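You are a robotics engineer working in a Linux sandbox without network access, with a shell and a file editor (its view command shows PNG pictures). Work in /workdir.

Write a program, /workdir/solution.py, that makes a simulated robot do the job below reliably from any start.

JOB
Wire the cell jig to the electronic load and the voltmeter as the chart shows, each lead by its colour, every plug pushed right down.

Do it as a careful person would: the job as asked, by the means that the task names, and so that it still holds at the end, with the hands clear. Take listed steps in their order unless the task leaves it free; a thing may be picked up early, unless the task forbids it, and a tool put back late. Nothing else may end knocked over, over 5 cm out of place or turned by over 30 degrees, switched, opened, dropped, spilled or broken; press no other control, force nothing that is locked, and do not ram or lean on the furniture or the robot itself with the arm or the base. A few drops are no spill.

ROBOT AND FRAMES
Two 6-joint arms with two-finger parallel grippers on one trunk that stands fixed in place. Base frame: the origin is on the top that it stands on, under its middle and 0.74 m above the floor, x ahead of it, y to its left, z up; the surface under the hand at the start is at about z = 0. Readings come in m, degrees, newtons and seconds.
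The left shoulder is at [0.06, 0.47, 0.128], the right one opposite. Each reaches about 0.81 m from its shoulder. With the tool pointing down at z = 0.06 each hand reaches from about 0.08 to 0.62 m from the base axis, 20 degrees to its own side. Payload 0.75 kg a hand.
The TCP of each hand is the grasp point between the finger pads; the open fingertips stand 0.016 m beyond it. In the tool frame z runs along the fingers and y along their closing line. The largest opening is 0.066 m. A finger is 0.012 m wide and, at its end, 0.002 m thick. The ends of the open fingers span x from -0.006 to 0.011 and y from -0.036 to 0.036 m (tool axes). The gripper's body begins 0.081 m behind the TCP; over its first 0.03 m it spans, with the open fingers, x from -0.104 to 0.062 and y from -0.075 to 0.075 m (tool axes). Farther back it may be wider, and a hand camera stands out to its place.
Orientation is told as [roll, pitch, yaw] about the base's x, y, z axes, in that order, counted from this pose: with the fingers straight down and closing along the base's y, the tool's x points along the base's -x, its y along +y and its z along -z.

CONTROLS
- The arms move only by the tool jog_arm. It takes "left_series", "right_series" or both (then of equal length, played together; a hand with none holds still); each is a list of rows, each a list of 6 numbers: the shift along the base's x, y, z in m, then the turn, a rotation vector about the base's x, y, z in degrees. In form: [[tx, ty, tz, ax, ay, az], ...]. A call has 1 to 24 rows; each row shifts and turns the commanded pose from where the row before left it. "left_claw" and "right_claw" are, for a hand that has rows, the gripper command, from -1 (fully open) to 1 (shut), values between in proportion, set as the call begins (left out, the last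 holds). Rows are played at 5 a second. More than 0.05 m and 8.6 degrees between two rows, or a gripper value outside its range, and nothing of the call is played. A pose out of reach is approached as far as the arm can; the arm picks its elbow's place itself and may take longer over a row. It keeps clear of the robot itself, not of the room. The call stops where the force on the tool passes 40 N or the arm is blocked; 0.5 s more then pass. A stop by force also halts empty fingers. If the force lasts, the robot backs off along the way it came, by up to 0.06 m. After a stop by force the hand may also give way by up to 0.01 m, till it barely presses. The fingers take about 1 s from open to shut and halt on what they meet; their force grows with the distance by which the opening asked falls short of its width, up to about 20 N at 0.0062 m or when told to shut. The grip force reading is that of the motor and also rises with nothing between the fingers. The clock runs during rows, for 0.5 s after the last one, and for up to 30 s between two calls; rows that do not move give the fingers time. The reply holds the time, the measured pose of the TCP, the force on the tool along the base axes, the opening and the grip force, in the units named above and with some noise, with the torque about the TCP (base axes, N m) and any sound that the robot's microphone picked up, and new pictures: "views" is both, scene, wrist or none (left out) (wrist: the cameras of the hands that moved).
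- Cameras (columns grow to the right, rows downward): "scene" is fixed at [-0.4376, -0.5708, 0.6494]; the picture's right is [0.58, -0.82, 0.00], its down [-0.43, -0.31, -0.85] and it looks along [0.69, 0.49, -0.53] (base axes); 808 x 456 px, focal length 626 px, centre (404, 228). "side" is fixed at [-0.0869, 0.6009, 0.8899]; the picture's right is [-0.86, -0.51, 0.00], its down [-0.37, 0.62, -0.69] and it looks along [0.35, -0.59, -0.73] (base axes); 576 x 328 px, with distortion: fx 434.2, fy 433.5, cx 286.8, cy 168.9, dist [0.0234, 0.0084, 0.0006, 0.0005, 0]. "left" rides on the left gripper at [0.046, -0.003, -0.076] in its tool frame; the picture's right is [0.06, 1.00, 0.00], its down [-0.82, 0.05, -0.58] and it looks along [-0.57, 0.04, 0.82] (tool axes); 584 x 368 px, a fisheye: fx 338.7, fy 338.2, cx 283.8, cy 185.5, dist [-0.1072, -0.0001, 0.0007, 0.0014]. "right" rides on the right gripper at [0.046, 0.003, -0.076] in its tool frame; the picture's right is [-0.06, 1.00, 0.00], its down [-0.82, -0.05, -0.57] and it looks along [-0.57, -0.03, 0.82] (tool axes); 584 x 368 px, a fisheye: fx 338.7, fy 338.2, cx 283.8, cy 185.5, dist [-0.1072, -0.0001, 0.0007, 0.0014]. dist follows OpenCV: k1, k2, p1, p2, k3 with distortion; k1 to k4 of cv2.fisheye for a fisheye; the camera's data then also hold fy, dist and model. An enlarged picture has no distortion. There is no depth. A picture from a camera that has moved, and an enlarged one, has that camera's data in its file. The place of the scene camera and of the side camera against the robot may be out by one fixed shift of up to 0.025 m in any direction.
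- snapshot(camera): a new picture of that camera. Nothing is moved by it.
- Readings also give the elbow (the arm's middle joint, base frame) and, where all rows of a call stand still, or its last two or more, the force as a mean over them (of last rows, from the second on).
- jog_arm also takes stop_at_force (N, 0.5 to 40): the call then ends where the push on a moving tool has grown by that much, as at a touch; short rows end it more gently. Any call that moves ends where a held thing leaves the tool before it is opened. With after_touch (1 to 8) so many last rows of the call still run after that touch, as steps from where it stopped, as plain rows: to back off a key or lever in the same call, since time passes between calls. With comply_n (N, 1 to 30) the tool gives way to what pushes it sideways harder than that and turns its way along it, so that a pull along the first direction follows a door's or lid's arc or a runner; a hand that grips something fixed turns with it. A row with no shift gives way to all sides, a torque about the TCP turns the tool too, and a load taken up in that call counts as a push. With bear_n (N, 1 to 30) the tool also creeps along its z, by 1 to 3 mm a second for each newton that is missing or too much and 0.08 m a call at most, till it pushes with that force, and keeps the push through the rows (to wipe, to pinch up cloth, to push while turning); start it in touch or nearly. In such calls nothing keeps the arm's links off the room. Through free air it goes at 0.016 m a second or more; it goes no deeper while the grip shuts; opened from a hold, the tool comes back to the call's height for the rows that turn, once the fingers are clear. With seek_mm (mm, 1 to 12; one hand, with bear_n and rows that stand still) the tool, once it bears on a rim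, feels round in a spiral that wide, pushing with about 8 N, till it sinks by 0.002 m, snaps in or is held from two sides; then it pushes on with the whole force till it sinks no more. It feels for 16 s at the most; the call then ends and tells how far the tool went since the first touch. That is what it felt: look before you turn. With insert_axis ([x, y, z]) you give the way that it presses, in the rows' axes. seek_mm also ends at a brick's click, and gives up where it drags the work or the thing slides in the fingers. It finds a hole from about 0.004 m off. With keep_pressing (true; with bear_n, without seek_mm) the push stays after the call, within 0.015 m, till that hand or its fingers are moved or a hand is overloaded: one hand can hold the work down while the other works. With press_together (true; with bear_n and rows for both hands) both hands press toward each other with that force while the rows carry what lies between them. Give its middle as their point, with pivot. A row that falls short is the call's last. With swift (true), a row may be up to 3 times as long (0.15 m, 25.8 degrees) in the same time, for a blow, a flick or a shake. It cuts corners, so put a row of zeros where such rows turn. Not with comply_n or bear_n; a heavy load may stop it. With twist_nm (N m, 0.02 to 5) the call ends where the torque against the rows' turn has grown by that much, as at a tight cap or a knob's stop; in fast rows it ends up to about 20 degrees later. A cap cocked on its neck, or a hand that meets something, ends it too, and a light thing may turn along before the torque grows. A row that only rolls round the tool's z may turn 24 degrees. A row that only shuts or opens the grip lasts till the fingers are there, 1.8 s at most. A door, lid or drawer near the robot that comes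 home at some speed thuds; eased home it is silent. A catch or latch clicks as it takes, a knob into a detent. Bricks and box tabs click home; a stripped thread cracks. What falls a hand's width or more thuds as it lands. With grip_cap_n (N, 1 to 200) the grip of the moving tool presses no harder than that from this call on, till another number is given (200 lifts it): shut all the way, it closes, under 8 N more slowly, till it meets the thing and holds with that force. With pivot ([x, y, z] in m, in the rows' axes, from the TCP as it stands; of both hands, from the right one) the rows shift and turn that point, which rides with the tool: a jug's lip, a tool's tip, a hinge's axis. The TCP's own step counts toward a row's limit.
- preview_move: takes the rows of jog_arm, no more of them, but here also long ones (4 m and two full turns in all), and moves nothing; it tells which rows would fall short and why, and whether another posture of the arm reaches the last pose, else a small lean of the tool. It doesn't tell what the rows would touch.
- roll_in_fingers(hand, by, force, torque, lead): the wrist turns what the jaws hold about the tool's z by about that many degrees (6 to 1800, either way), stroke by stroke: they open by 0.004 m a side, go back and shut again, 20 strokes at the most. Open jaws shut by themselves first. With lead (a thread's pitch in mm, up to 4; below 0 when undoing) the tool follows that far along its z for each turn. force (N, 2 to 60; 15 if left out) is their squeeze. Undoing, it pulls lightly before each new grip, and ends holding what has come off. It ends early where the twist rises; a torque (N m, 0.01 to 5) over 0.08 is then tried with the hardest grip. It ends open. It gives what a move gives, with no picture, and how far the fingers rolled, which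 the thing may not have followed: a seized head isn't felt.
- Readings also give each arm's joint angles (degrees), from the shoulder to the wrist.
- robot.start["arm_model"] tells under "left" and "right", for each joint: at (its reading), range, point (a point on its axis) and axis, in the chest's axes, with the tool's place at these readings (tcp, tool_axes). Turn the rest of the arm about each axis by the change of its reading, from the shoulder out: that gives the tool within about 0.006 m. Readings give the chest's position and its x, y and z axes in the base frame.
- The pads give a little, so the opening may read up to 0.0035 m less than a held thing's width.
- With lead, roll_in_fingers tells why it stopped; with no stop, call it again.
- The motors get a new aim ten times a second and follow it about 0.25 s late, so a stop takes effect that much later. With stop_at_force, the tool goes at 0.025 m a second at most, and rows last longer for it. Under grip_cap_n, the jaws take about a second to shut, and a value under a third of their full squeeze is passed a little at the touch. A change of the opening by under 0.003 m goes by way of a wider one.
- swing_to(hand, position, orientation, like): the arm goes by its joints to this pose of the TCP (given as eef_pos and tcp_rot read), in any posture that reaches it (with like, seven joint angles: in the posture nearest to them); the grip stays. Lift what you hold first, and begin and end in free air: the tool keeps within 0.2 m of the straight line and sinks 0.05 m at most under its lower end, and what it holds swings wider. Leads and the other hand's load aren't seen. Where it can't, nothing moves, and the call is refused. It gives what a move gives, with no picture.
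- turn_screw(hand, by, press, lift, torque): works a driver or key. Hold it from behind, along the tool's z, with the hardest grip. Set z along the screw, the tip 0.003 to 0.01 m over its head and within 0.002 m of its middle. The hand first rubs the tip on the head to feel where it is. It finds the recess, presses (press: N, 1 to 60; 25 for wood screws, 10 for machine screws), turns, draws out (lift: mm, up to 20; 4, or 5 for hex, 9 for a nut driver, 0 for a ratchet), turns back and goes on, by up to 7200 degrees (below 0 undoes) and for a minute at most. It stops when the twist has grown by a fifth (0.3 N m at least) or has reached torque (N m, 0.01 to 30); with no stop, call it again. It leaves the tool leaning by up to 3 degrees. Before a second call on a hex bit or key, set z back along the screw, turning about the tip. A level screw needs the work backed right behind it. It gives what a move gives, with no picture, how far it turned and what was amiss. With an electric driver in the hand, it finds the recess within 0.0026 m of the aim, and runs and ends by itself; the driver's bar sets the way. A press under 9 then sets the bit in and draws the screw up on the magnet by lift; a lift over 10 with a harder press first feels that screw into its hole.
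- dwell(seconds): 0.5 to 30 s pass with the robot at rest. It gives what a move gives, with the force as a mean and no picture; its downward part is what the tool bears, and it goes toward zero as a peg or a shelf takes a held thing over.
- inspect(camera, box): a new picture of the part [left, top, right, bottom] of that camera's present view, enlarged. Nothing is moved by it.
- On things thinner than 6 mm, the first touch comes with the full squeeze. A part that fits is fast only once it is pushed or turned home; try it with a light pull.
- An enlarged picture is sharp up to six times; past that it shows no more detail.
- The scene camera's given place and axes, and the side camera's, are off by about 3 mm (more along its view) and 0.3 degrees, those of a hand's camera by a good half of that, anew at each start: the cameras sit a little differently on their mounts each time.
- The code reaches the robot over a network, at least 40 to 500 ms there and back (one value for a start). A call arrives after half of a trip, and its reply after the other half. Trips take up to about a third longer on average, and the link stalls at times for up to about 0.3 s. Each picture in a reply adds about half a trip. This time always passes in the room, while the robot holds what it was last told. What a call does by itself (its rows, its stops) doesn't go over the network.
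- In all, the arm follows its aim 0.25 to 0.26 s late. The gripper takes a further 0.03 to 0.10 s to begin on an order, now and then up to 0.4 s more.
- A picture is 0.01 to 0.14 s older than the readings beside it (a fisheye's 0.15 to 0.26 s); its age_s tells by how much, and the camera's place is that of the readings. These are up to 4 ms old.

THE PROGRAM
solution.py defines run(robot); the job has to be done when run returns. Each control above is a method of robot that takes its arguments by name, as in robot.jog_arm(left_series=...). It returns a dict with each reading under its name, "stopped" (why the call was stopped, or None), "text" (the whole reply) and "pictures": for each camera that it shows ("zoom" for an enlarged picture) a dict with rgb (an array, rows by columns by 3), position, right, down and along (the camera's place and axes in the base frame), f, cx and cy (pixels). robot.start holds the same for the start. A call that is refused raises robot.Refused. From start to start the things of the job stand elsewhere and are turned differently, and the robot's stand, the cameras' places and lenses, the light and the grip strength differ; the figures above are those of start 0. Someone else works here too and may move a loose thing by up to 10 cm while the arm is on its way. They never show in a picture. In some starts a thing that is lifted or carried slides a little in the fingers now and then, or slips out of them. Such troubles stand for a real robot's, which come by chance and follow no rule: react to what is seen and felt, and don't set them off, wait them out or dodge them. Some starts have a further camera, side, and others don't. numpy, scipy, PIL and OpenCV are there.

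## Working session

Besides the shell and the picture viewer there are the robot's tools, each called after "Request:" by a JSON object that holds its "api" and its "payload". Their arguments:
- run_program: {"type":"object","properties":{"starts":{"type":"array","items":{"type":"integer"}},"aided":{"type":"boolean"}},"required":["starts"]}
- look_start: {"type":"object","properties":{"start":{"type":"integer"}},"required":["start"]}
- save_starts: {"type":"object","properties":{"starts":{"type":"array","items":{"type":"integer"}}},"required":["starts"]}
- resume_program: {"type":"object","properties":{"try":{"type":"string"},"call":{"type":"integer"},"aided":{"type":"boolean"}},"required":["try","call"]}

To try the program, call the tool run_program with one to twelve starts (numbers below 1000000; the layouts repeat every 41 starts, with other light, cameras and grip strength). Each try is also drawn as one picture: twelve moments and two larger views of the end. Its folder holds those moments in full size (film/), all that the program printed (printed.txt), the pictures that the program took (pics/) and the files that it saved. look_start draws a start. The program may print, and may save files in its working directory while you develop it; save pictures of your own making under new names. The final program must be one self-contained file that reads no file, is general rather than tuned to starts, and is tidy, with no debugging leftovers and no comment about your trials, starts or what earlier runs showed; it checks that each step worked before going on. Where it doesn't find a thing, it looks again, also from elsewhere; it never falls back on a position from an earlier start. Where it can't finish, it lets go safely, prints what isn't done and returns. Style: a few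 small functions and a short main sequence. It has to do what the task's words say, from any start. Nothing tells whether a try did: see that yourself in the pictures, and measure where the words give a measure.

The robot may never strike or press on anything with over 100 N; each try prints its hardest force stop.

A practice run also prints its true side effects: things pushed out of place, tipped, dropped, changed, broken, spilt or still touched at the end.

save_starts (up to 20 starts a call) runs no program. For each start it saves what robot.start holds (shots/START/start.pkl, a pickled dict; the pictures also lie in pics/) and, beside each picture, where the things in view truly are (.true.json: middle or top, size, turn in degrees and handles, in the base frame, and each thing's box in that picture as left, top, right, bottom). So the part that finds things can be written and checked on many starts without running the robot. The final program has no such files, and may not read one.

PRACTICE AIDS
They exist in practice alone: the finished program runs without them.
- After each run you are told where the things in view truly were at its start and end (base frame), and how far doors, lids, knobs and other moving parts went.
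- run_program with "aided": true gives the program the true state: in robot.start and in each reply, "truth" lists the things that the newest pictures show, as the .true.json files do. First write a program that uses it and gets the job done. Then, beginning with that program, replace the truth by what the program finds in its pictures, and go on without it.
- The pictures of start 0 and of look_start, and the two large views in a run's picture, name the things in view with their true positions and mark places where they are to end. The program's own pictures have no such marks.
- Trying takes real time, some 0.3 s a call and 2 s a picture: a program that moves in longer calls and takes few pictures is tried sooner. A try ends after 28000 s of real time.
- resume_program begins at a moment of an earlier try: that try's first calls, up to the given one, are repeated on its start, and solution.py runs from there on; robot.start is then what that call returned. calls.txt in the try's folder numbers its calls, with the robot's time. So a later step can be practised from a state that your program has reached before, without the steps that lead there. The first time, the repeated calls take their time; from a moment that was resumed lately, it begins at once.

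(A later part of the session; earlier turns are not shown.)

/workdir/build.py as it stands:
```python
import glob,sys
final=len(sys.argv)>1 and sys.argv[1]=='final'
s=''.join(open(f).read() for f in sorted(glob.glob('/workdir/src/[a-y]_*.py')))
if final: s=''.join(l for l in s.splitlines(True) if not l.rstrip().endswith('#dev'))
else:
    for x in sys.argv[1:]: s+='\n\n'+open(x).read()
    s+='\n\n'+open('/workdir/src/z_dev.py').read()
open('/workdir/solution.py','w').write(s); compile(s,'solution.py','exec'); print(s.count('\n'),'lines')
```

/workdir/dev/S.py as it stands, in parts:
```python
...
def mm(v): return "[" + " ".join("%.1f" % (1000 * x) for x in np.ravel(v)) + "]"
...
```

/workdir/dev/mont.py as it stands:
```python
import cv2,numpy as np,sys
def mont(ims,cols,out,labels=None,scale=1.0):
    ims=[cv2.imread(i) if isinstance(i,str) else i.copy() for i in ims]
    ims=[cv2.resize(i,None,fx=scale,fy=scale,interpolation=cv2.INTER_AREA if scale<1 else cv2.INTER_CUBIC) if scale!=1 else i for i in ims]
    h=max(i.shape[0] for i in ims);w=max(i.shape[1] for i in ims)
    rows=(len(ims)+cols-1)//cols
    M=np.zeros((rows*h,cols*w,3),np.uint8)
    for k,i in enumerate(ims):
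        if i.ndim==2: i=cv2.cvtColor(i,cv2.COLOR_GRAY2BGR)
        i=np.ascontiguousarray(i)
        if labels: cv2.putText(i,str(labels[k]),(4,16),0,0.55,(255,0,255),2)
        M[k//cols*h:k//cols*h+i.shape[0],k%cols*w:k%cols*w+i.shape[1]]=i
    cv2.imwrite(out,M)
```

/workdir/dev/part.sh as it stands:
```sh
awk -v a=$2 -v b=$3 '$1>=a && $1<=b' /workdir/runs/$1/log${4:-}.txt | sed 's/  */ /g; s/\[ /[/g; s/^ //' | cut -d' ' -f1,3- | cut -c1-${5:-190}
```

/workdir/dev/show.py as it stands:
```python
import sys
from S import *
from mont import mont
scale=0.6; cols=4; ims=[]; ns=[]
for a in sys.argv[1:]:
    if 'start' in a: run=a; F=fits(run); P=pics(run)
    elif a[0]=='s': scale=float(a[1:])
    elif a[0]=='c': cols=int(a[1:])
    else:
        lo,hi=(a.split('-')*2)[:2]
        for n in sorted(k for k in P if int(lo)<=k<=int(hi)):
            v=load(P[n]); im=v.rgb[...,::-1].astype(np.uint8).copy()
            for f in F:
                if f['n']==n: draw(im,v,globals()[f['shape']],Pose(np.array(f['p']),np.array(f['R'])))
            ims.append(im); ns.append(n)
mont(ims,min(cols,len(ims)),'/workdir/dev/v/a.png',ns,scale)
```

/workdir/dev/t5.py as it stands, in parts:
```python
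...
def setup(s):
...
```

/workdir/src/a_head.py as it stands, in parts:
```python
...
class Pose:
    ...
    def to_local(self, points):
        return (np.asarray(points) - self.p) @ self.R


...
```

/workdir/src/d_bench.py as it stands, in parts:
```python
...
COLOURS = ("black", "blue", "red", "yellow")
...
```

```bash
cd /workdir && cat runs/018_start15/out.txt; cat dev/t5.py | head -60; cat dev/truth.py
```

```text
0.066 base rel 0 z 0.00695 [119, 120, 122, 124, 122, 122]
0.066 base rel 0 z 0.05 [119, 120, 122, 124, 123, 122]
0.066 base rel 90 z 0.00695 [31, 31, 167, 177, 179, 169]
0.066 base rel 90 z 0.05 [31, 31, 154, 164, 167, 160]
0.066 trunk rel 0 z 0.00695 [31, 184, 177]
0.066 trunk rel 0 z 0.05 [31, 161, 172]
0.066 trunk rel 90 z 0.00695 [103, 103, 103]
0.066 trunk rel 90 z 0.05 [83, 84, 83]
0.028 base rel 0 z 0.00695 [126, 122, 122, 128, 127, 122]
0.028 base rel 0 z 0.05 [126, 122, 122, 128, 126, 122]
0.028 base rel 90 z 0.00695 [31, 31, 148, 159, 160, 151]
0.028 base rel 90 z 0.05 [31, 31, 135, 146, 148, 140]
0.028 trunk rel 0 z 0.00695 [31, 184, 177]
0.028 trunk rel 0 z 0.05 [31, 161, 172]
0.028 trunk rel 90 z 0.00695 [96, 90, 95]
0.028 trunk rel 90 z 0.05 [70, 66, 65]
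# offline plan check over all layouts, from the truth
from S import *
import pickle,time,sys
from truth import things
def setup(s):
    class R: start=pickle.load(open(f'../shots/{s}/start.pkl','rb'))
    b=Bench(R); T=things(s); N={t['name']:t for t in T}
    names=('electronic load','cell test jig','bench voltmeter'); dy=(0.21,0,-0.21)
    ref=[np.array(N[n]['centre'])-[0,d,0] for n,d in zip(names,dy) if n in N]
    if not ref: return None
    ref=ref[0]
    for box,n,d in zip(b.boxes,names,dy):
        c,yaw=(np.array(N[n]['centre']),N[n]['yaw']+90) if n in N else (ref+[0,d,0],0)
        box.pose=level([c[0],c[1],box.height],yaw)@level([-0.04,0,0])
    for c in COLOURS:
        if c+' test lead' not in N: continue
        E=np.array(N[c+' test lead']['corners'])
        for t in T:
            if t['name']==c+' banana plug':
                p=np.array(t['centre']); e=E[np.linalg.norm(E-p,axis=1).argmin()]; b.loose[c].append(level(np.r_[p[:2],LYING],heading(p-e))@level([-0.0035,0,0]))
    return b
if __name__=='__main__':
  import S
  S.find_plugs=lambda b,c: sorted(b.loose[c],key=lambda p:-p.p[1])
  for s in range(40):
    b=setup(s); out=[]; t0=time.time()
    if b is None: continue
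    for c in working_order(b):
        k=0
        while b.free(c) and b.loose[c] and k<5:
            k+=1
            arm,plug,sock=next_job(b,c); g=best_grip(b,arm,plug)
            if g[1] is None: out.append(c+' NOGRIP'); break
            a=best_approach(b,arm,sock,grip_pose(max(g[1][0],116))); easiest=min(best_approach(b,e,sock,grip_pose(126))[0] for e in b.arms)
            s0=f"{c[:3]}>{sock.box.name[0]} {arm.name[0]}{'x' if arm.side*plug.R[1,0]<0 else ''} g{g[0]:.1f}{g[1]}"
            b.loose[c]=[p for p in b.loose[c] if p is not plug]
            if g[1][0] in STEEP or not a[0]<easiest+DETOUR:
                arm.pose=plug@grip_pose(*g[1]); sp=best_spot(b,arm,sock,grip_pose(g[1][0])); b.loose[c].append(sp); out.append(s0+' LAY %.2f,%.2f,%.0f'%(*sp.p[:2],heading(sp.R[:,0]))); continue
            if g[0]>2 or a[0]>2 or (arm.side*plug.R[1,0]<0): out.append(s0+f" a{a[0]:.1f}/{a[1]}")
            sock.plugged=True; b.loose[c]=[towed(p,sock) for p in b.loose[c]]
    if out: print(s,' | '.join(out).replace(', ',','))
import json,glob,pickle,numpy as np
def things(s):
    out={}
    for f in sorted(glob.glob(f'/workdir/shots/{s}/pics/*.true.json')):
        for t in json.load(open(f))['things']:
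            key=(t['name'],tuple(t.get('centre',t.get('top',[]))))
            out[key]=t
    return list(out.values())
```

```bash
cd /workdir && sh dev/part.sh 016_start9 18 135 "" 200 | grep -v " ins q" | head -80
```

```text
19 plugs black [282.7 243.9 7.0] 79 [247.2 -210.7 7.0] -89
19 option the black socket of the load left 17.9 21.5
19 option the black socket of the jig right 1.1 8.1
19 pick right cost 0.9 (126, 8, 7)
21 lying q0.83 [241.9 -202.7 7.1] ypr[-86 1.2 2.0] fingertip at [6.4 7.4 105.2] F [0.3 2.3 4.6] TRUE [0.232, -0.203, 0.007] tilt 90
21 pick right cost 0.4 (126, 8, 7)
23 lying q0.83 [241.0 -200.4 9.2] ypr[-86 0.1 0.8] fingertip at [2.8 1.6 40.4] F [0.3 2.3 3.9] TRUE [0.232, -0.203, 0.007] tilt 90
25 lying q0.83 [240.8 -199.4 10.3] ypr[-86 -1.0 0.6] fingertip at [2.2 -0.5 13.5] F [0.3 1.1 3.8] TRUE [0.232, -0.203, 0.007] tilt 90
27 lying q0.80 [240.2 -198.9 10.8] ypr[-86 -4.4 0.9] fingertip at [2.5 -0.6 -3.9] F [-1.7 -6.9 2.9] TRUE [0.232, -0.203, 0.007] tilt 90
28 closed w 12.9 miss [2.5 -0.6 -1.9]
30 held q0.46 tip[2.2 -2.1 -4.9] ypr[1 4.7 0.0]
30 insert the black socket of the jig cost 0.5 az 5 easiest 0.2
51 mv r 3 [287.1 -33.4 58.6] trail [-4.2 1.5 17.8] F [-7.4 -8.3 19.6] w 12.8 q [83 32 101 -76 65 124] !! None snap []
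52 pushed [14.6] [-8. -11.4 22.3] True
54 DONE the black socket of the jig
63 plugs black [277.2 241.0 7.0] 90
63 option the black socket of the load left 15.4 15.4
63 pick left cost 15.2 (126, -24, -14)
65 lying q0.83 [260.0 229.1 9.5] ypr[86 0.6 -2.4] fingertip at [8.5 -20.1 101.0] F [-0.2 -1.4 5.4] TRUE [0.249, 0.239, 0.007] tilt 90
65 pick left cost 6.3 (126, -16, -14)
67 lying q0.88 [257.1 224.5 10.9] ypr[86 0.3 -2.4] fingertip at [7.4 -3.9 42.4] F [0.7 0.3 4.1] TRUE [0.249, 0.239, 0.007] tilt 90
68 mv l 3 [253.0 223.7 60.7] trail [1.2 7.3 30.0] F [-0.4 -4.2 3.9] w 27.8 q [-72 14 116 34 77 15] !! stopped in row 3 (left hand): the force on the tool passed its limit at 52 N (the readings are fro
70 SETBACK the left arm did not get where it was sent
74 plugs black [277.3 240.6 7.0] 91
74 option the black socket of the load left 17.2 17.2
74 pick left cost 16.9 (126, -24, -14)
76 lying q0.85 [259.4 229.2 9.3] ypr[86 0.5 -3.1] fingertip at [10.7 -22.1 94.9] F [0.2 -3.2 3.1] TRUE [0.249, 0.239, 0.007] tilt 90
76 pick left cost 7.6 (126, -24, -14)
78 lying q0.88 [256.6 223.7 11.4] ypr[85 0.1 -2.4] fingertip at [4.4 -4.3 41.3] F [0.5 -2.3 4.4] TRUE [0.249, 0.239, 0.007] tilt 90
79 mv l 3 [250.8 221.8 60.8] trail [1.4 2.7 23.7] F [-3. 1.8 3.5] w 30.2 q [-74 11 119 36 73 19] !! stopped in row 3 (left hand): the force on the tool passed its limit at 51 N (the readings are from 
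81 SETBACK the left arm did not get where it was sent
85 plugs black [277.1 239.1 7.0] 90
85 option the black socket of the load left 18.9 18.9
85 pick left cost 18.5 (121, -8, -14)
87 lying q0.86 [260.7 231.7 8.8] ypr[87 0.5 -3.0] fingertip at [4.0 -24.2 96.4] F [0.5 -1.6 4.7] TRUE [0.249, 0.239, 0.007] tilt 90
87 pick left cost 9.7 (126, -24, -7)
89 lying q0.82 [256.7 225.5 10.1] ypr[85 0.3 -3.0] fingertip at [7.7 -5.4 41.3] F [-0.5 -1.6 3.9] TRUE [0.249, 0.239, 0.007] tilt 90
90 mv l 3 [254.8 226.0 63.1] trail [6.7 6.1 27.3] F [-0.4 0. -1.4] w 30.8 q [-71 12 116 32 76 28] !! stopped in row 3 (left hand): the force on the tool passed its limit at 46 N (the readings are from
92 SETBACK the left arm did not get where it was sent
96 plugs black [276.4 238.3 7.0] 90
96 option the black socket of the load left 18.8 18.8
96 pick left cost 18.8 (85, 16, -7)
98 lying q0.81 [260.3 239.6 4.1] ypr[86 -1.0 -4.6] fingertip at [-0.9 -25.7 98.3] F [5.7 -6.3 1.8] TRUE [0.249, 0.239, 0.007] tilt 90
98 pick left cost 10.8 (121, -16, -14)
100 lying q0.84 [256.5 225.3 10.5] ypr[85 -0.9 -2.7] fingertip at [11.9 -5.0 36.5] F [-2. 1. 5.8] TRUE [0.249, 0.239, 0.007] tilt 90
101 mv l 3 [257.9 229.5 61.5] trail [7.9 10.7 24.1] F [0.9 -7.7 3.3] w 27.5 q [-70 11 118 33 73 17] !! stopped in row 3 (left hand): the force on the tool passed its limit at 52 N (the readings are fr
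103 SETBACK the left arm did not get where it was sent
107 plugs black [277.3 239.1 6.9] 90
107 option the black socket of the load left 19.3 19.3
107 pick left cost 19.3 (85, 16, -7)
109 lying q0.82 [259.7 238.8 3.5] ypr[87 -0.9 -4.4] fingertip at [0.7 -25.0 97.4] F [5.3 -6.8 1.7] TRUE [0.249, 0.239, 0.007] tilt 90
109 pick left cost 10.7 (100, -8, -14)
111 lying q0.78 [255.2 229.1 8.7] ypr[86 -1.0 -3.6] fingertip at [11.1 -6.2 38.1] F [-0.4 -0.8 5.2] TRUE [0.249, 0.239, 0.007] tilt 90
112 mv l 3 [256.8 237.0 61.5] trail [6.8 7.9 25.7] F [-1.5 0.2 4.8] w 27.5 q [-62 -1 128 22 54 23] !! stopped in row 3 (left hand): the force on the tool passed its limit at 46 N (the readings are fro
114 SETBACK the left arm did not get where it was sent
122 plugs blue [252.9 378.9 7.0] 85 [216.0 -71.8 7.0] -97
122 option the blue socket of the jig left 6.0 9.4
122 option the blue socket of the voltmeter right 0.4 12.6
122 pick left cost 6.0 (100, 0, 0)
124 lying q0.75 [243.3 364.8 7.4] ypr[81 -1.7 -1.7] fingertip at [15.0 -12.9 97.5] F [6.7 -5. 0.2] TRUE [0.234, 0.36, 0.007] tilt 90
124 pick left cost 6.0 (100, 0, 0)
126 lying q0.79 [241.9 357.6 8.1] ypr[80 -2.2 -1.5] fingertip at [10.0 -0.6 41.5] F [0.8 -0.5 5.1] TRUE [0.234, 0.36, 0.007] tilt 90
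128 lying q0.76 [240.8 354.8 8.5] ypr[80 -1.8 -1.4] fingertip at [2.7 -0.9 11.7] F [1. -1.5 5.9] TRUE [0.234, 0.36, 0.007] tilt 90
130 lying q0.76 [240.4 353.9 9.7] ypr[79 -2.5 -1.6] fingertip at [0.6 -0.9 -1.8] F [1.3 -0.3 4.6] TRUE [0.234, 0.36, 0.007] tilt 90
131 closed w 12.9 miss [0.6 -1.0 0.2]
133 held q0.47 tip[0.5 -0.4 -3.3] ypr[-0 27.3 -0.0]
133 insert the blue socket of the jig cost 4.6 az -20 easiest 0.3
133 spot cost 1.0
133 lay down at [190.0 210.0 6.9] ypr[95 0.0 0.0]
```

```bash
cd /workdir && sh dev/part.sh 016_start39 15 85 "" 200 | grep -v " ins q" | head -50; cd dev; python show.py 016_start9 63-67 016_start39 60-66 s0.45 c4
```

```text
19 plugs black [316.8 145.8 7.0] 85 [348.2 -296.7 7.0] -92
19 option the black socket of the load left 0.8 4.1
19 option the black socket of the jig right 5.8 6.3
19 pick left cost 0.6 (126, -8, -7)
22 lying q0.70 [325.8 162.9 6.0] ypr[89 -1.0 1.6] fingertip at [-11.5 14.8 102.7] F [-5. 8.4 0. ] TRUE [0.335, 0.153, 0.007] tilt 90
22 pick left cost 1.7 (126, -8, -14)
24 lying q0.83 [330.8 163.8 6.7] ypr[90 -0.1 4.3] fingertip at [0.1 7.5 43.4] F [-0.8 -0.9 4.4] TRUE [0.335, 0.153, 0.007] tilt 90
26 lying q0.78 [333.2 162.8 8.0] ypr[91 -0.9 4.7] fingertip at [0.5 3.8 12.2] F [0.3 -3. 3.6] TRUE [0.335, 0.153, 0.007] tilt 90
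28 lying q0.75 [333.9 162.6 8.2] ypr[91 -1.1 4.7] fingertip at [1.0 1.2 -0.4] F [-5.5 10.5 7.3] TRUE [0.335, 0.153, 0.007] tilt 90
29 closed w 14.3 miss [1.0 1.2 1.7]
31 held q0.40 tip[1.1 -0.7 -0.7] ypr[-1 2.2 -0.0]
31 insert the black socket of the load cost 0.3 az 0 easiest 0.2
49 mv l 3 [387.2 125.4 66.2] trail [0.8 0.0 14.5] F [-4.3 2.3 14.1] w 12.8 q [-65 22 111 76 51 -118] !! None snap []
51 pushed [13.4] [-9.7 8.5 23. ] True
53 DONE the black socket of the load
60 plugs black [348.1 -247.7 7.0] -98
60 option the black socket of the jig right 5.4 5.4
60 pick right cost 5.2 (126, 8, 7)
62 lying q0.79 [341.7 -233.0 -0.4] ypr[-95 3.5 2.3] fingertip at [7.5 11.7 108.7] F [0.5 1.7 3.9] TRUE [0.333, -0.243, 0.007] tilt 90
62 pick right cost 0.9 (126, 8, 0)
64 lying q0.82 [337.1 -233.1 2.1] ypr[-94 1.5 4.1] fingertip at [-0.3 8.5 40.0] F [1.6 1.4 4.1] TRUE [0.333, -0.243, 0.007] tilt 90
66 lying q0.70 [337.2 -232.1 2.2] ypr[-94 1.5 3.9] fingertip at [-3.1 9.0 36.3] F [-4.9 -4.8 35.4] TRUE [0.333, -0.243, 0.007] tilt 90
67 mv r 6 [342.5 -219.8 51.1] trail [12.5 4.7 63.9] F [-0.6 0.5 1.1] w 27.9 q [54 27 94 -24 85 -31] !! stopped in row 3 (right hand): the force on the tool passed its limit at 45 N (the readings are f
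69 SETBACK the right arm did not get where it was sent
71 plugs black [346.5 -243.8 7.0] -97
71 option the black socket of the jig right 5.7 5.7
71 pick right cost 5.5 (126, 16, 0)
73 lying q0.80 [340.1 -233.4 1.6] ypr[-95 -1.6 1.8] fingertip at [11.6 10.2 105.0] F [-0.9 -2.5 2.5] TRUE [0.333, -0.243, 0.007] tilt 90
73 pick right cost 2.4 (126, 8, 7)
75 lying q0.79 [337.5 -232.0 2.9] ypr[-95 1.2 0.5] fingertip at [0.8 3.4 43.8] F [0.4 0.5 3.8] TRUE [0.333, -0.243, 0.007] tilt 90
77 lying q0.83 [335.9 -231.7 3.6] ypr[-94 1.6 1.5] fingertip at [-0.4 2.3 14.4] F [1.8 1.7 3.7] TRUE [0.333, -0.243, 0.007] tilt 90
78 touched [2.9 5.9 9.8]
80 lying q0.79 [335.3 -231.7 4.3] ypr[-94 1.6 2.0] fingertip at [-1.2 0.0 0.5] F [1.5 2.6 -6.3] TRUE [0.333, -0.243, 0.007] tilt 90
81 closed w 13.0 miss [-1.2 0.0 2.5]
83 held q0.52 tip[-1.5 -1.0 0.8] ypr[1 1.4 0.0]
83 insert the black socket of the jig cost 0.1 az 0 easiest 0.2
```

View /workdir/dev/v/a.png

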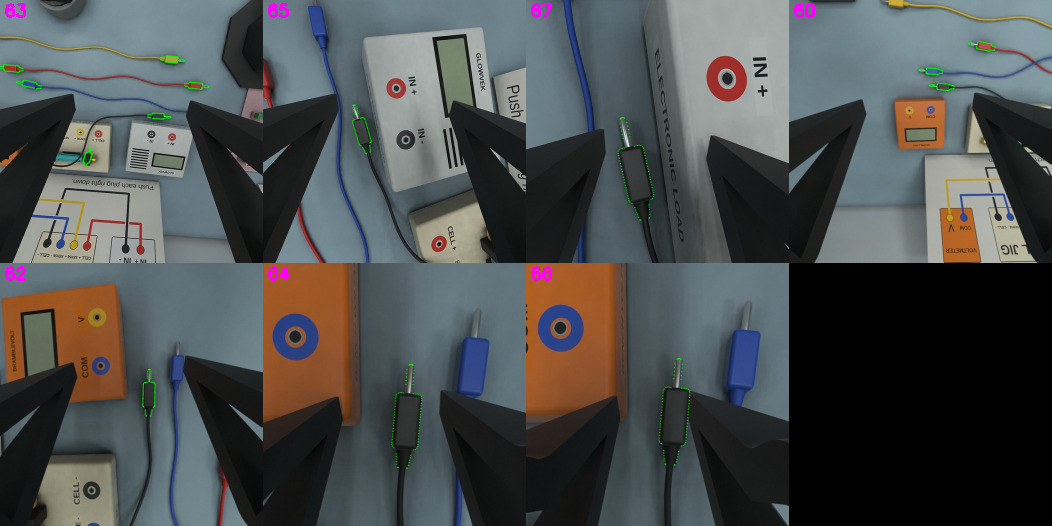

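```bash
cd /workdir/dev && cat S.py; cat > t12.py <<'EOF'
from t5 import *
for s in range(40):
    b=setup(s)
    if b is None: continue
    out=[]
    for c in COLOURS:
        for p in b.loose[c]:
            for box in b.boxes:
                foot,ext=box.block; l=foot.to_local(p.p); d=np.linalg.norm((np.abs(l)-ext)[:2].clip(0))
                if d<0.04: out.append('%s-%s %.0f'%(c,box.name[0],d*1000))
            for a in b.arms:
                d=np.linalg.norm((p.p-a.shoulder)[:2])
                if d<0.16: out.append('%s-%sbase %.0f'%(c,a.name[0],d*1000))
            d=np.linalg.norm(p.p[:2])
            if d<0.13: out.append('%s-trunk %.0f'%(c,d*1000))
    if out: print(s,out, mm(b.boxes[1].pose.p))
EOF
python t12.py; grep box ../runs/016_start9/log.txt; grep box ../runs/016_start39/log.txt
```

```text
import glob,json,cv2,numpy as np
np.set_printoptions(precision=4, suppress=True, linewidth=200)
for _f in sorted(glob.glob('/workdir/src/[a-y]_*.py')): exec(compile(open(_f).read(),_f,'exec'))
def load(path):
    d=json.load(open(path.replace('.png','.json'))); d['rgb']=cv2.imread(path)[...,::-1]; return View(d)
BGR=dict(red=(0,0,255),yellow=(0,255,255),blue=(255,80,0),black=(255,255,255))
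def draw(im,v,shape,pose,col=(0,255,0),k=1):
    X,N,m=shape.outline(pose.to_local(v.eye.p))
    for q in v.pixel(pose.to_base(X)):
        if abs(q).max()<5000: cv2.circle(im,tuple(np.round(((q+.5)*k-.5)*16).astype(int).tolist()),10,col,-1,cv2.LINE_AA,4)
def note(*a,**k): pass
note_fit=note_move=note_look=true_plug=note
def mm(v): return "[" + " ".join("%.1f" % (1000 * x) for x in np.ravel(v)) + "]"
def angles(pose): return "ypr[%.0f %.1f %.1f]" % tuple(Rotation.from_matrix(pose.R).as_euler("ZYX", degrees=True))
def pics(run):
    calls=[int(l.split()[0]) for l in open(f'/workdir/runs/{run}/calls.txt') if 'inspect' in l]
    files=sorted(glob.glob(f'/workdir/runs/{run}/pics/*_zoom.png'),key=lambda f:int(f.split('/')[-1].split('_')[0]))
    return dict(zip(calls[::-1],files[::-1]))
def fits(run): return [json.loads(l) for l in open(f'/workdir/runs/{run}/fits.jsonl')]
def crop(v,shape,pose,colour,label='',w=200,h=380,span=0.075):
    c=v.pixel(pose.p+pose.R[:,0]*0.003); k=h/(v.f/v.eye.to_local(pose.p)[2]*span)
    M=np.array([[k,0,w/2-c[0]*k],[0,k,h/2-c[1]*k]])
    im=cv2.warpAffine((255*(v.rgb[...,::-1]/255)**0.6).astype(np.uint8),M,(w,h),flags=cv2.INTER_CUBIC)
    X,N,m=shape.outline(pose.to_local(v.eye.p))
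    o,s=edge_offsets(v,pose.to_base(X),N@pose.R.T,m,colour,0.0005,shape.gloom); o=abs(o).min(1); f=o<1
    for q,oo,ff in zip(v.pixel(pose.to_base(X)),o,f):
        q=M@np.r_[q,1]
        if abs(q).max()<3000: cv2.circle(im,tuple(np.round(q*16).astype(int).tolist()),14,(0,0,255) if not ff else (0,255,0) if abs(oo)<0.00015 else (0,255,255),-1,cv2.LINE_AA,4)
    cv2.putText(im,label,(2,14),0,0.42,(255,0,255),1)
    return im
0 ['blue-rbase 142'] [302.0 -130.0 34.0]
1 ['blue-v 38'] [402.0 -25.0 34.0]
3 ['black-l 34', 'black-v 31'] [352.0 25.0 34.0]
4 ['black-v 34', 'yellow-trunk 102', 'yellow-rbase 152'] [302.0 -75.0 34.0]
5 ['black-l 33', 'red-lbase 144'] [302.0 25.0 34.0]
6 ['black-v 31'] [402.0 25.0 34.0]
7 ['black-l 35'] [302.0 -75.0 34.0]
8 ['black-l 35', 'black-v 30'] [352.0 -25.0 34.0]
9 ['black-l 13'] [302.0 25.0 34.0]
10 ['black-l 38', 'black-v 32'] [402.0 -75.0 34.0]
11 ['black-l 36', 'black-v 35'] [391.0 -110.0 34.0]
12 ['black-l 34', 'black-v 33'] [333.0 -134.0 34.0]
13 ['black-l 38', 'black-v 33'] [352.0 25.0 34.0]
14 ['black-j 29', 'red-lbase 141'] [302.0 75.0 34.0]
15 ['black-l 31', 'black-v 27', 'red-lbase 130'] [302.0 75.0 34.0]
16 ['black-l 40', 'black-v 33'] [402.0 -75.0 34.0]
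17 ['black-l 34', 'black-v 35'] [402.0 -75.0 34.0]
18 ['black-l 35', 'black-v 30'] [352.0 -25.0 34.0]
19 ['yellow-rbase 134'] [352.0 -75.0 34.0]
20 ['black-l 38', 'black-v 32'] [352.0 -25.0 34.0]
21 ['black-v 33'] [402.0 -75.0 34.0]
22 ['black-l 37', 'black-v 29'] [352.0 -25.0 34.0]
23 ['black-l 38'] [402.0 -125.0 34.0]
24 ['black-v 31'] [402.0 25.0 34.0]
25 ['black-v 29'] [352.0 75.0 34.0]
26 ['black-v 34', 'red-l 35'] [402.0 -75.0 34.0]
27 ['black-l 28', 'black-v 35', 'blue-rbase 153'] [289.0 -119.0 34.0]
28 ['black-l 32'] [402.0 -25.0 34.0]
29 ['black-v 27', 'blue-v 34'] [352.0 25.0 34.0]
31 ['black-l 36', 'yellow-rbase 139'] [352.0 -75.0 34.0]
32 ['black-v 38', 'red-trunk 123'] [302.0 75.0 34.0]
33 ['black-l 30', 'black-v 34'] [352.0 -25.0 34.0]
34 ['black-v 36'] [402.0 -25.0 34.0]
36 ['black-l 36', 'blue-lbase 147'] [287.0 84.0 34.0]
37 ['black-l 32', 'black-v 34'] [302.0 25.0 34.0]
38 ['black-l 31', 'black-v 32', 'blue-rbase 147'] [352.0 -125.0 34.0]
39 ['black-l 36', 'black-v 24'] [402.0 -75.0 34.0]
   4    6.6 box load [315.9 248.5 46.0] -5 1
   4    6.6 box jig [321.3 27.1 34.0] -2 1
   7   10.8 box voltmeter [314.0 -168.8 40.0] -4 1
   9   13.1 box voltmeter [307.0 -170.7 40.0] -3 1
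  12   18.2 box jig [313.9 25.4 34.0] -3 6
  14   20.7 box load [302.8 251.3 46.0] -8 1
   4    6.0 box load [373.1 125.6 46.0] -7 1
   7    9.9 box jig [417.7 -82.1 34.0] -3 6
   7    9.9 box voltmeter [388.2 -305.3 40.0] -1 1
   9   12.5 box voltmeter [388.6 -301.5 40.0] 0 1
  11   14.7 box jig [406.4 -73.9 34.0] -2 3
  14   19.9 box load [382.1 133.8 46.0] -6 1
```

```bash
cd /workdir && grep -E "box|plugs|pick|insert|DONE|SETBACK|retry|pushed|!!|lay" runs/016_start41/log.txt | sed 's/  */ /g' | cut -c1-170
```

```text
 4 5.8 box load [305.2 72.6 46.0] 2 1
 7 10.1 box jig [324.9 -122.2 34.0] 3 6
 17 22.9 box voltmeter [329.0 -348.2 40.0] 4 1
 19 25.4 box voltmeter [311.3 -352.7 40.0] 7 1
 21 28.1 box jig [315.6 -124.1 34.0] 6 3
 24 33.5 box load [301.2 70.3 46.0] 1 1
 29 40.8 plugs black [251.6 105.5 7.0] 90 [258.6 -363.2 7.0] -88
 29 40.8 pick right cost 2.2 (126, 16, 7)
 31 46.6 pick right cost 0.7 (126, 8, 7)
 41 57.5 insert the black socket of the jig cost 0.5 az -5 easiest 0.2
 65 85.6 mv r 3 [282.2 -161.6 61.3] trail [-2.5 4.9 11.6] F [-4.6 -2.1 18.6] w 13.0 q [ 82 18 125 -73 66 136] !! None snap []
 66 86.9 pushed [9.4] [-6.9 -4.6 24.1] True
 68 88.2 DONE the black socket of the jig
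 75 99.9 plugs black [252.1 103.8 7.0] 96
 75 99.9 pick left cost 3.3 (126, -16, -14)
 77 105.3 pick left cost 1.5 (126, -16, -7)
 86 115.0 insert the black socket of the load cost 0.5 az 0 easiest 0.2
 106 140.4 mv l 3 [278.2 31.8 73.2] trail [-1.3 -1.6 11.9] F [-3.8 0.6 12.4] w 13.0 q [ -84 32 96 69 70 -119] !! None snap []
 108 143.1 pushed [13.0] [-6.6 9. 21.4] True
 110 144.7 DONE the black socket of the load
 124 164.4 plugs blue [193.3 -397.5 7.0] -104 [207.7 47.6 7.0] 58
 124 164.4 pick left cost 0.0 (126, 0, 0)
 126 169.6 pick left cost 0.0 (126, 0, 0)
 135 180.3 insert the blue socket of the jig cost 0.5 az -15 easiest 0.2
 156 207.1 mv l 3 [284.3 -152.4 61.0] trail [-4.4 0.0 11.4] F [-4.9 5. 13.6] w 13.0 q [-85 61 42 65 67 -90] !! None snap []
 159 211.3 pushed [23.5] [-7.1 10.1 21. ] True
 161 213.0 DONE the blue socket of the jig
 168 223.6 plugs blue [194.2 -401.9 7.0] -86
 168 223.6 pick right cost 0.0 (126, 0, 0)
 170 228.2 pick right cost 0.0 (126, 0, 0)
 171 230.0 mv r 6 [187.0 -383.1 95.0] trail [3.8 -7.3 35.5] F [1.4 0.6 4.6] w 40.0 q [ 61 -12 139 -20 85 -28] !! None None ["right hand out of reach, approached as far as
 179 238.6 insert the blue socket of the voltmeter cost 0.8 az -20 easiest 0.5
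 195 259.2 mv r 3 [294.5 -285.6 67.2] trail [-1.6 1.2 1.4] F [-5.4 2.4 12.2] w 13.0 q [ 74 6 141 -70 67 142] !! None snap []
 197 261.9 pushed [8.7] [-11.4 -2.1 27.9] True
 199 263.2 DONE the blue socket of the voltmeter
 208 276.2 plugs yellow [115.7 -232.6 7.0] -98 [182.1 216.3 7.0] 79
 208 276.2 pick left cost 0.0 (126, 0, 0)
 210 280.9 pick left cost 0.0 (126, 0, 0)
 219 291.4 insert the yellow socket of the jig cost 0.3 az -15 easiest 0.2
 239 316.7 mv l 3 [286.7 -110.2 62.4] trail [0.3 3.1 12.7] F [-6. 8.1 16.1] w 13.0 q [-84 49 63 64 62 -96] !! None snap []
 240 318.1 pushed [22.3] [-6.4 5.1 19.7] True
 242 319.8 DONE the yellow socket of the jig
 249 330.6 plugs yellow [101.3 -246.7 7.0] -180
 249 330.6 pick right cost 0.0 (126, 0, 0)
 251 333.8 pick right cost 0.0 (126, 0, 0)
 261 345.6 insert the yellow socket of the voltmeter cost 1.6 az 75 easiest 1.5
 266 354.6 mv r 3 [266.3 -521.6 177.0] trail [-2.2 0.5 -4.0] F [ 1.2 -2.5 -0.8] w 0.0 q [ -53 -9 130 43 101 -136] !! stopped in row 3 (right hand): the held thing left th
 266 354.6 retry: the right arm did not get where it was sent
 268 357.1 SETBACK the plug did not go home in the yellow socket of the voltmeter
 284 382.0 plugs yellow [345.6 -355.1 46.9] 12
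 284 382.0 pick right cost 4.1 (121, -8, 0)
 289 393.6 SETBACK lost sight of the yellow plug
 292 400.4 plugs yellow [335.6 -365.9 46.9] 12
 292 400.4 pick right cost 4.2 (121, -8, 0)
 295 408.0 pick right cost 4.5 (121, -16, 0)
 304 419.9 insert the yellow socket of the voltmeter cost 2.2 az -15 easiest 1.7
 323 445.8 mv r 3 [294.0 -334.7 67.9] trail [-0.7 -0.1 2.7] F [-3.8 1.5 10.6] w 13.0 q [ 71 1 153 -80 65 148] !! None snap []
 324 447.2 pushed [5.0] [-8.9 -2.4 21.4] True
 326 448.5 DONE the yellow socket of the voltmeter
 335 461.8 plugs red [226.5 -271.7 7.0] -123 [252.6 183.4 7.0] 91
 335 461.8 pick left cost 1.2 (116, 0, -7)
 337 466.4 pick left cost 2.2 (126, -16, -14)
 346 475.9 insert the red socket of the load cost 0.5 az 0 easiest 0.2
 364 498.5 mv l 3 [278.3 81.9 72.9] trail [-1.7 5.6 2.5] F [-6.2 3.3 10.4] w 13.0 q [ -82 23 109 67 64 -121] !! None snap []
 366 501.2 pushed [11.8] [-10.4 10.1 22.8] True
 368 502.6 DONE the red socket of the load
 375 513.4 plugs red [235.2 -263.0 7.0] -107
 375 513.4 pick right cost 1.5 (116, 8, 7)
 377 517.6 pick right cost 0.6 (126, 8, 7)
 386 527.7 insert the red socket of the jig cost 0.4 az -20 easiest 0.3
 415 563.8 mv r 3 [285.7 -37.8 67.9] trail [-2.7 -0.0 20.5] F [-4.3 -2.2 25.8] w 13.0 q [ 83 40 81 -60 86 122] !! None snap []
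 415 563.8 pushed [20.6] [-4.3 -2.2 25.8] True
 417 565.3 DONE the red socket of the jig
```

View /workdir/runs/016_start41/film.png

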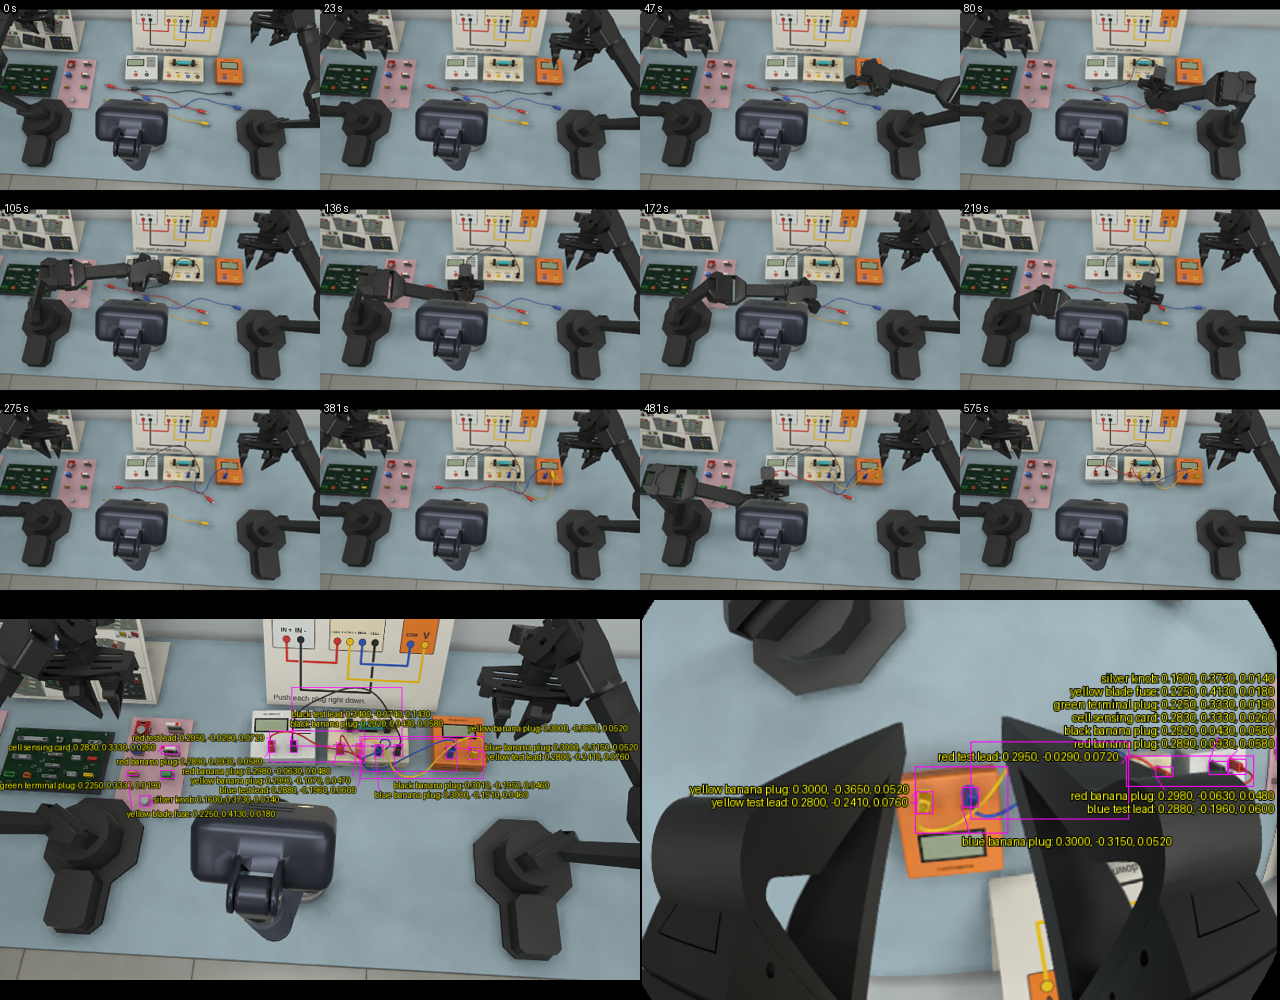

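```bash
cd /workdir && sh dev/part.sh 016_start41 259 268 2 220;  sh dev/part.sh 016_start41 392 420 2 200 | grep -v track; cd dev; python show.py 016_start41 261-266 404-417 s0.45 c5
```

```text
259 mv r 1 [76.5 -244.0 10.8] trail [-1.8 -4.6 -5.7] F [-0.9 1.6 -0.6] w 13.0 q [61 7 137 33 62 32]
259 closed w 13.0 miss [0.2 -1.7 2.6]
260 mv r 7 [76.3 -244.8 98.4] trail [-2.0 -5.4 -8.1] F [-0.3 -0.6 -7.1] w 13.0 q [61 -7 132 29 79 43]
261 held q0.55 tip[0.1 0.8 0.6] ypr[-0 0.5 -0.0]
261 insert the yellow socket of the voltmeter cost 1.6 az 75 easiest 1.5
262 mv r 18 [295.5 -416.4 123.8] trail [-2.1 -2.7 -2.4] F [0.2 -1.2 5.3] w 13.0 q [-28 -13 143 54 76 -130]
263 track ring yellow 0.10 [323.1 -339.2 32.9] ypr[-0 0.4 -0.7] moved [6.1 -1.0 -7.1]
264 mv r 3 [279.6 -466.0 146.2] trail [-4.0 -0.4 -5.0] F [-4.6 4.6 -2.4] w 13.0 q [-42 -12 139 49 89 -134]
265 track ring yellow 0.18 [322.5 -345.9 31.8] ypr[-0 0.4 -0.2] moved [5.5 -7.8 -8.2]
266 mv r 3 [266.3 -521.6 177.0] trail [-2.2 0.5 -4.0] F [1.2 -2.5 -0.8] w 0.0 q [-53 -9 130 43 101 -136] !! stopped in row 3 (right hand): the held thing left the tool; the commanded pose is now the measured one thud []
266 retry: the right arm did not get where it was sent
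267 mv r 2 [266.2 -520.3 198.1] trail [-0.1 1.3 -3.9] F [0.3 -0.6 -6.4] w 0.0 q [-53 -11 127 44 104 -132]
268 mv r 1 [266.4 -520.6 198.5] trail [0.1 1.0 -3.5] F [0.4 0.2 -6. ] w 28.1 q [-53 -11 127 44 104 -132]
268 SETBACK the plug did not go home in the yellow socket of the voltmeter
392 ins q0.91 tip [-0.8 4.0 10.3] tilt [-0.1 0.4] held q0.39 tip[0.1 0.8 -3.7] ypr[0 2.5 0.0] F [0.9 15.8 -4. ] TRUE [0.299, -0.06, 0.073] tilt 2
393 mv r 2 [288.2 -40.7 88.8] trail [-1.7 -4.2 -16.3] F [1.5 14.9 -4.1] w 13.0 q [82 38 81 -59 87 119]
394 ins q0.91 tip [0.7 -0.7 4.6] tilt [-0.2 0. ] held q0.39 tip[0.1 0.8 -3.7] ypr[0 2.5 0.0] F [1.5 14.9 -4.1] TRUE [0.299, -0.064, 0.067] tilt 2
395 mv r 6 [288.5 -40.1 84.3] trail [-1.5 -5.3 -1.5] F [-3.1 -13.1 7. ] w 13.0 q [83 39 81 -59 87 120]
396 ins q0.87 tip [1.5 -0.2 -0.1] tilt [0.6 0.3] held q0.30 tip[0.2 0.7 -3.7] ypr[0 2.5 0.0] F [-3.1 -13.1 7. ] TRUE [0.299, -0.064, 0.062] tilt 3
397 mv r 2 [289.2 -39.9 84.1] trail [-0.1 -5.8 -1.1] F [-1.6 -13.5 5.6] w 13.0 q [82 39 80 -59 87 120]
398 ins q0.88 tip [1.7 0.3 -0.1] tilt [0.3 0.2] held q0.32 tip[0.2 0.8 -3.7] ypr[0 2.5 0.0] F [-1.6 -13.5 5.6] TRUE [0.3, -0.064, 0.062] tilt 3
399 mv r 3 [289.2 -39.6 84.2] trail [1.9 -6.1 -0.1] F [-1.8 -10.4 6.6] w 13.0 q [82 39 80 -59 87 120]
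400 ins q0.88 tip [1.5 0.6 -0.1] tilt [0.3 0.3] held q0.31 tip[0.2 0.8 -3.7] ypr[0 2.5 0.0] F [-1.8 -10.4 6.6] TRUE [0.3, -0.063, 0.062] tilt 3
401 mv r 3 [289.2 -39.6 84.1] trail [3.1 -5.7 -2.9] F [0.2 0.6 5. ] w 13.0 q [82 39 80 -59 87 120]
402 ins q0.88 tip [1.3 0.7 -0.1] tilt [0.2 0.2] held q0.30 tip[0.2 0.8 -3.7] ypr[0 2.5 0.0] F [0.2 0.6 5. ] TRUE [0.3, -0.063, 0.062] tilt 3
403 mv r 4 [288.9 -39.5 84.1] trail [3.9 -4.0 2.3] F [2.1 1. 8.7] w 13.0 q [82 39 80 -59 87 120]
404 ins q0.88 tip [1.0 0.5 -0.2] tilt [0.2 0.2] held q0.33 tip[0.2 0.8 -3.7] ypr[0 2.5 0.0] F [2.1 1. 8.7] TRUE [0.299, -0.063, 0.062] tilt 2
405 mv r 6 [286.7 -39.8 82.6] trail [2.4 -5.8 -8.8] F [2. 2.7 -1. ] w 13.0 q [82 39 80 -58 87 120]
406 ins q0.89 tip [-1.6 -0.7 -1.7] tilt [-0.6 0.2] held q0.35 tip[0.2 0.8 -3.7] ypr[0 2.5 0.0] F [2. 2.7 -1. ] TRUE [0.297, -0.063, 0.061] tilt 2
407 mv r 10 [286.8 -38.6 74.8] trail [0.3 -2.2 -0.5] F [0.4 -3.6 4.9] w 13.0 q [83 40 80 -58 86 120]
408 ins q0.81 tip [-1.3 -0.1 -9.3] tilt [-0. -0.2] held q0.31 tip[0.2 0.8 -3.7] ypr[0 2.5 0.0] F [0.4 -3.6 4.9] TRUE [0.297, -0.063, 0.053] tilt 2
409 mv r 3 [286.7 -38.6 73.8] trail [-0.1 -2.0 2.5] F [1.3 6.5 6. ] w 13.0 q [83 40 80 -58 86 120]
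410 mv r 3 [286.6 -38.5 72.7] trail [-0.4 -1.7 5.4] F [-1.4 4.1 11.2] w 13.0 q [83 40 80 -59 86 121]
411 mv r 3 [286.5 -38.5 71.9] trail [-0.8 -1.5 8.6] F [-1.2 2.5 14. ] w 13.0 q [83 40 80 -59 86 121]
412 mv r 3 [286.2 -38.4 70.0] trail [-1.4 -1.2 10.7] F [-1.9 2.8 15.7] w 13.0 q [83 40 81 -59 86 121]
413 mv r 3 [286.0 -38.2 68.8] trail [-1.9 -0.8 13.5] F [-3.5 -0.9 18.5] w 13.0 q [83 40 81 -59 86 121]
414 mv r 3 [286.0 -38.0 68.3] trail [-2.1 -0.4 17.0] F [-5.2 -4.8 22.5] w 13.0 q [83 40 81 -59 86 122]
415 mv r 3 [285.7 -37.8 67.9] trail [-2.7 -0.0 20.5] F [-4.3 -2.2 25.8] w 13.0 q [83 40 81 -60 86 122] !! None snap []
415 pushed [20.6] [-4.3 -2.2 25.8] True
416 mv r 4 [286.0 -38.0 67.7] trail [-0.8 -1.4 -3.1] F [2. 5.9 3.7] w 13.0 q [83 40 81 -59 86 122]
417 ins q0.50 tip [-1.8 0.1 -15.9] tilt [0.8 -0.2] held q0.29 tip[0.3 0.8 -3.7] ypr[-0 2.5 0.0] F [2. 5.9 3.7] TRUE [0.297, -0.062, 0.046] tilt 3
417 DONE the red socket of the jig
418 mv r 1 [284.3 -42.1 63.7] trail [-2.5 -5.5 -7.1] F [-1. -3.2 1.8] w 27.7 q [83 40 81 -58 86 121]
419 mv r 4 [264.4 -31.8 78.0] trail [-1.7 -7.5 -16.7] F [0.9 -3.9 -3.9] w 27.7 q [85 40 78 -57 90 120]
420 mv r 4 [216.4 -17.0 120.2] trail [-1.3 -5.2 -18.6] F [0.2 -0.1 -4.7] w 27.7 q [91 40 70 -55 99 114]
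```

View /workdir/dev/v/a.png

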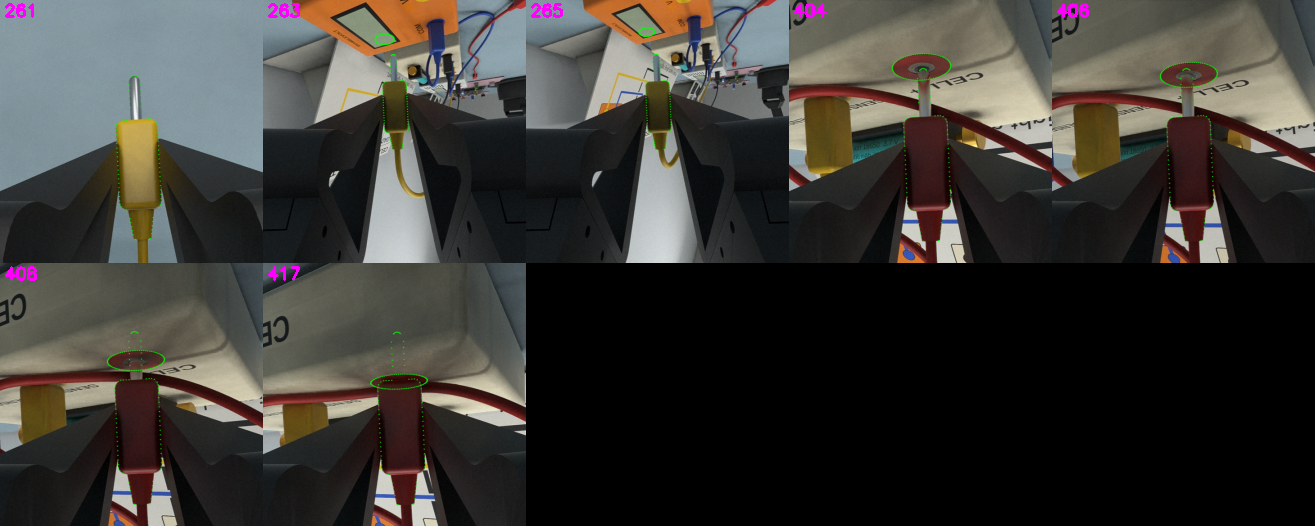

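```bash
cd /workdir && ls runs/016_start41/film; cat runs/016_start41/printed.txt | cut -c1-300; tail -5 runs/016_start41/calls.txt | cut -c1-200; python - <<'EOF'
import cv2,glob
fs=sorted(glob.glob('/workdir/runs/016_start41/film/*.png'))
im=cv2.imread(fs[-1]); print(fs[-1],im.shape)
EOF
grep -n "TRUE" runs/016_start41/log.txt | sed -n '$p'; ls runs/016_start41/pics | tail -4
```

```text
00_0s.png
01_23s.png
02_47s.png
03_80s.png
04_105s.png
05_136s.png
06_172s.png
07_219s.png
08_275s.png
09_381s.png
10_481s.png
11_575s.png
418 566.9 s jog_arm
419 568.5 s jog_arm
420 570.0 s jog_arm
421 571.1 s jog_arm
422 574.5 s jog_arm
/workdir/runs/016_start41/film/11_575s.png (400, 640, 3)
212: 417  565.3    ins q0.50 tip [-1.8 0.1 -15.9] tilt [ 0.8 -0.2] held q0.29 tip[0.3 0.8 -3.7] ypr[-0 2.5 0.0] F [2.  5.9 3.7] TRUE [0.297, -0.062, 0.046] tilt 3
454_zoom.json
454_zoom.png
464_zoom.json
464_zoom.png
```

```bash
cd /workdir && cat > dev/x3.py <<'EOF'
def run(robot):
    def show(r):
        for t in r.get("truth", []):
            if t["name"] in ("cell test jig",) or ("plug" in t["name"] and "banana" in t["name"]):
                print({k: v for k, v in t.items() if k in ("name", "centre", "tilt", "yaw")})
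    r = robot.inspect(camera="scene", box=[230, 90, 450, 200]); show(r)
    robot.dwell(seconds=5)
    r = robot.snapshot(camera="scene"); show(r)
    robot.snapshot(camera="left")
EOF
python build.py dev/x3.py; grep -n '"width"\|"f"' runs/016_start41/pics/000_scene.json; python -c "
import cv2; print(cv2.imread('/workdir/runs/016_start41/pics/000_scene.png').shape)"
```

```text
1090 lines
1:{"position": [-0.201, -0.0542, 1.0418], "right": [0.052, -0.9986, 0.0], "down": [-0.9291, -0.0484, -0.3667], "along": [0.3662, 0.0191, -0.9304], "f": 604.9, "cx": 404.0, "cy": 228.0, "age_s": 0.117}
(456, 808, 3)
```

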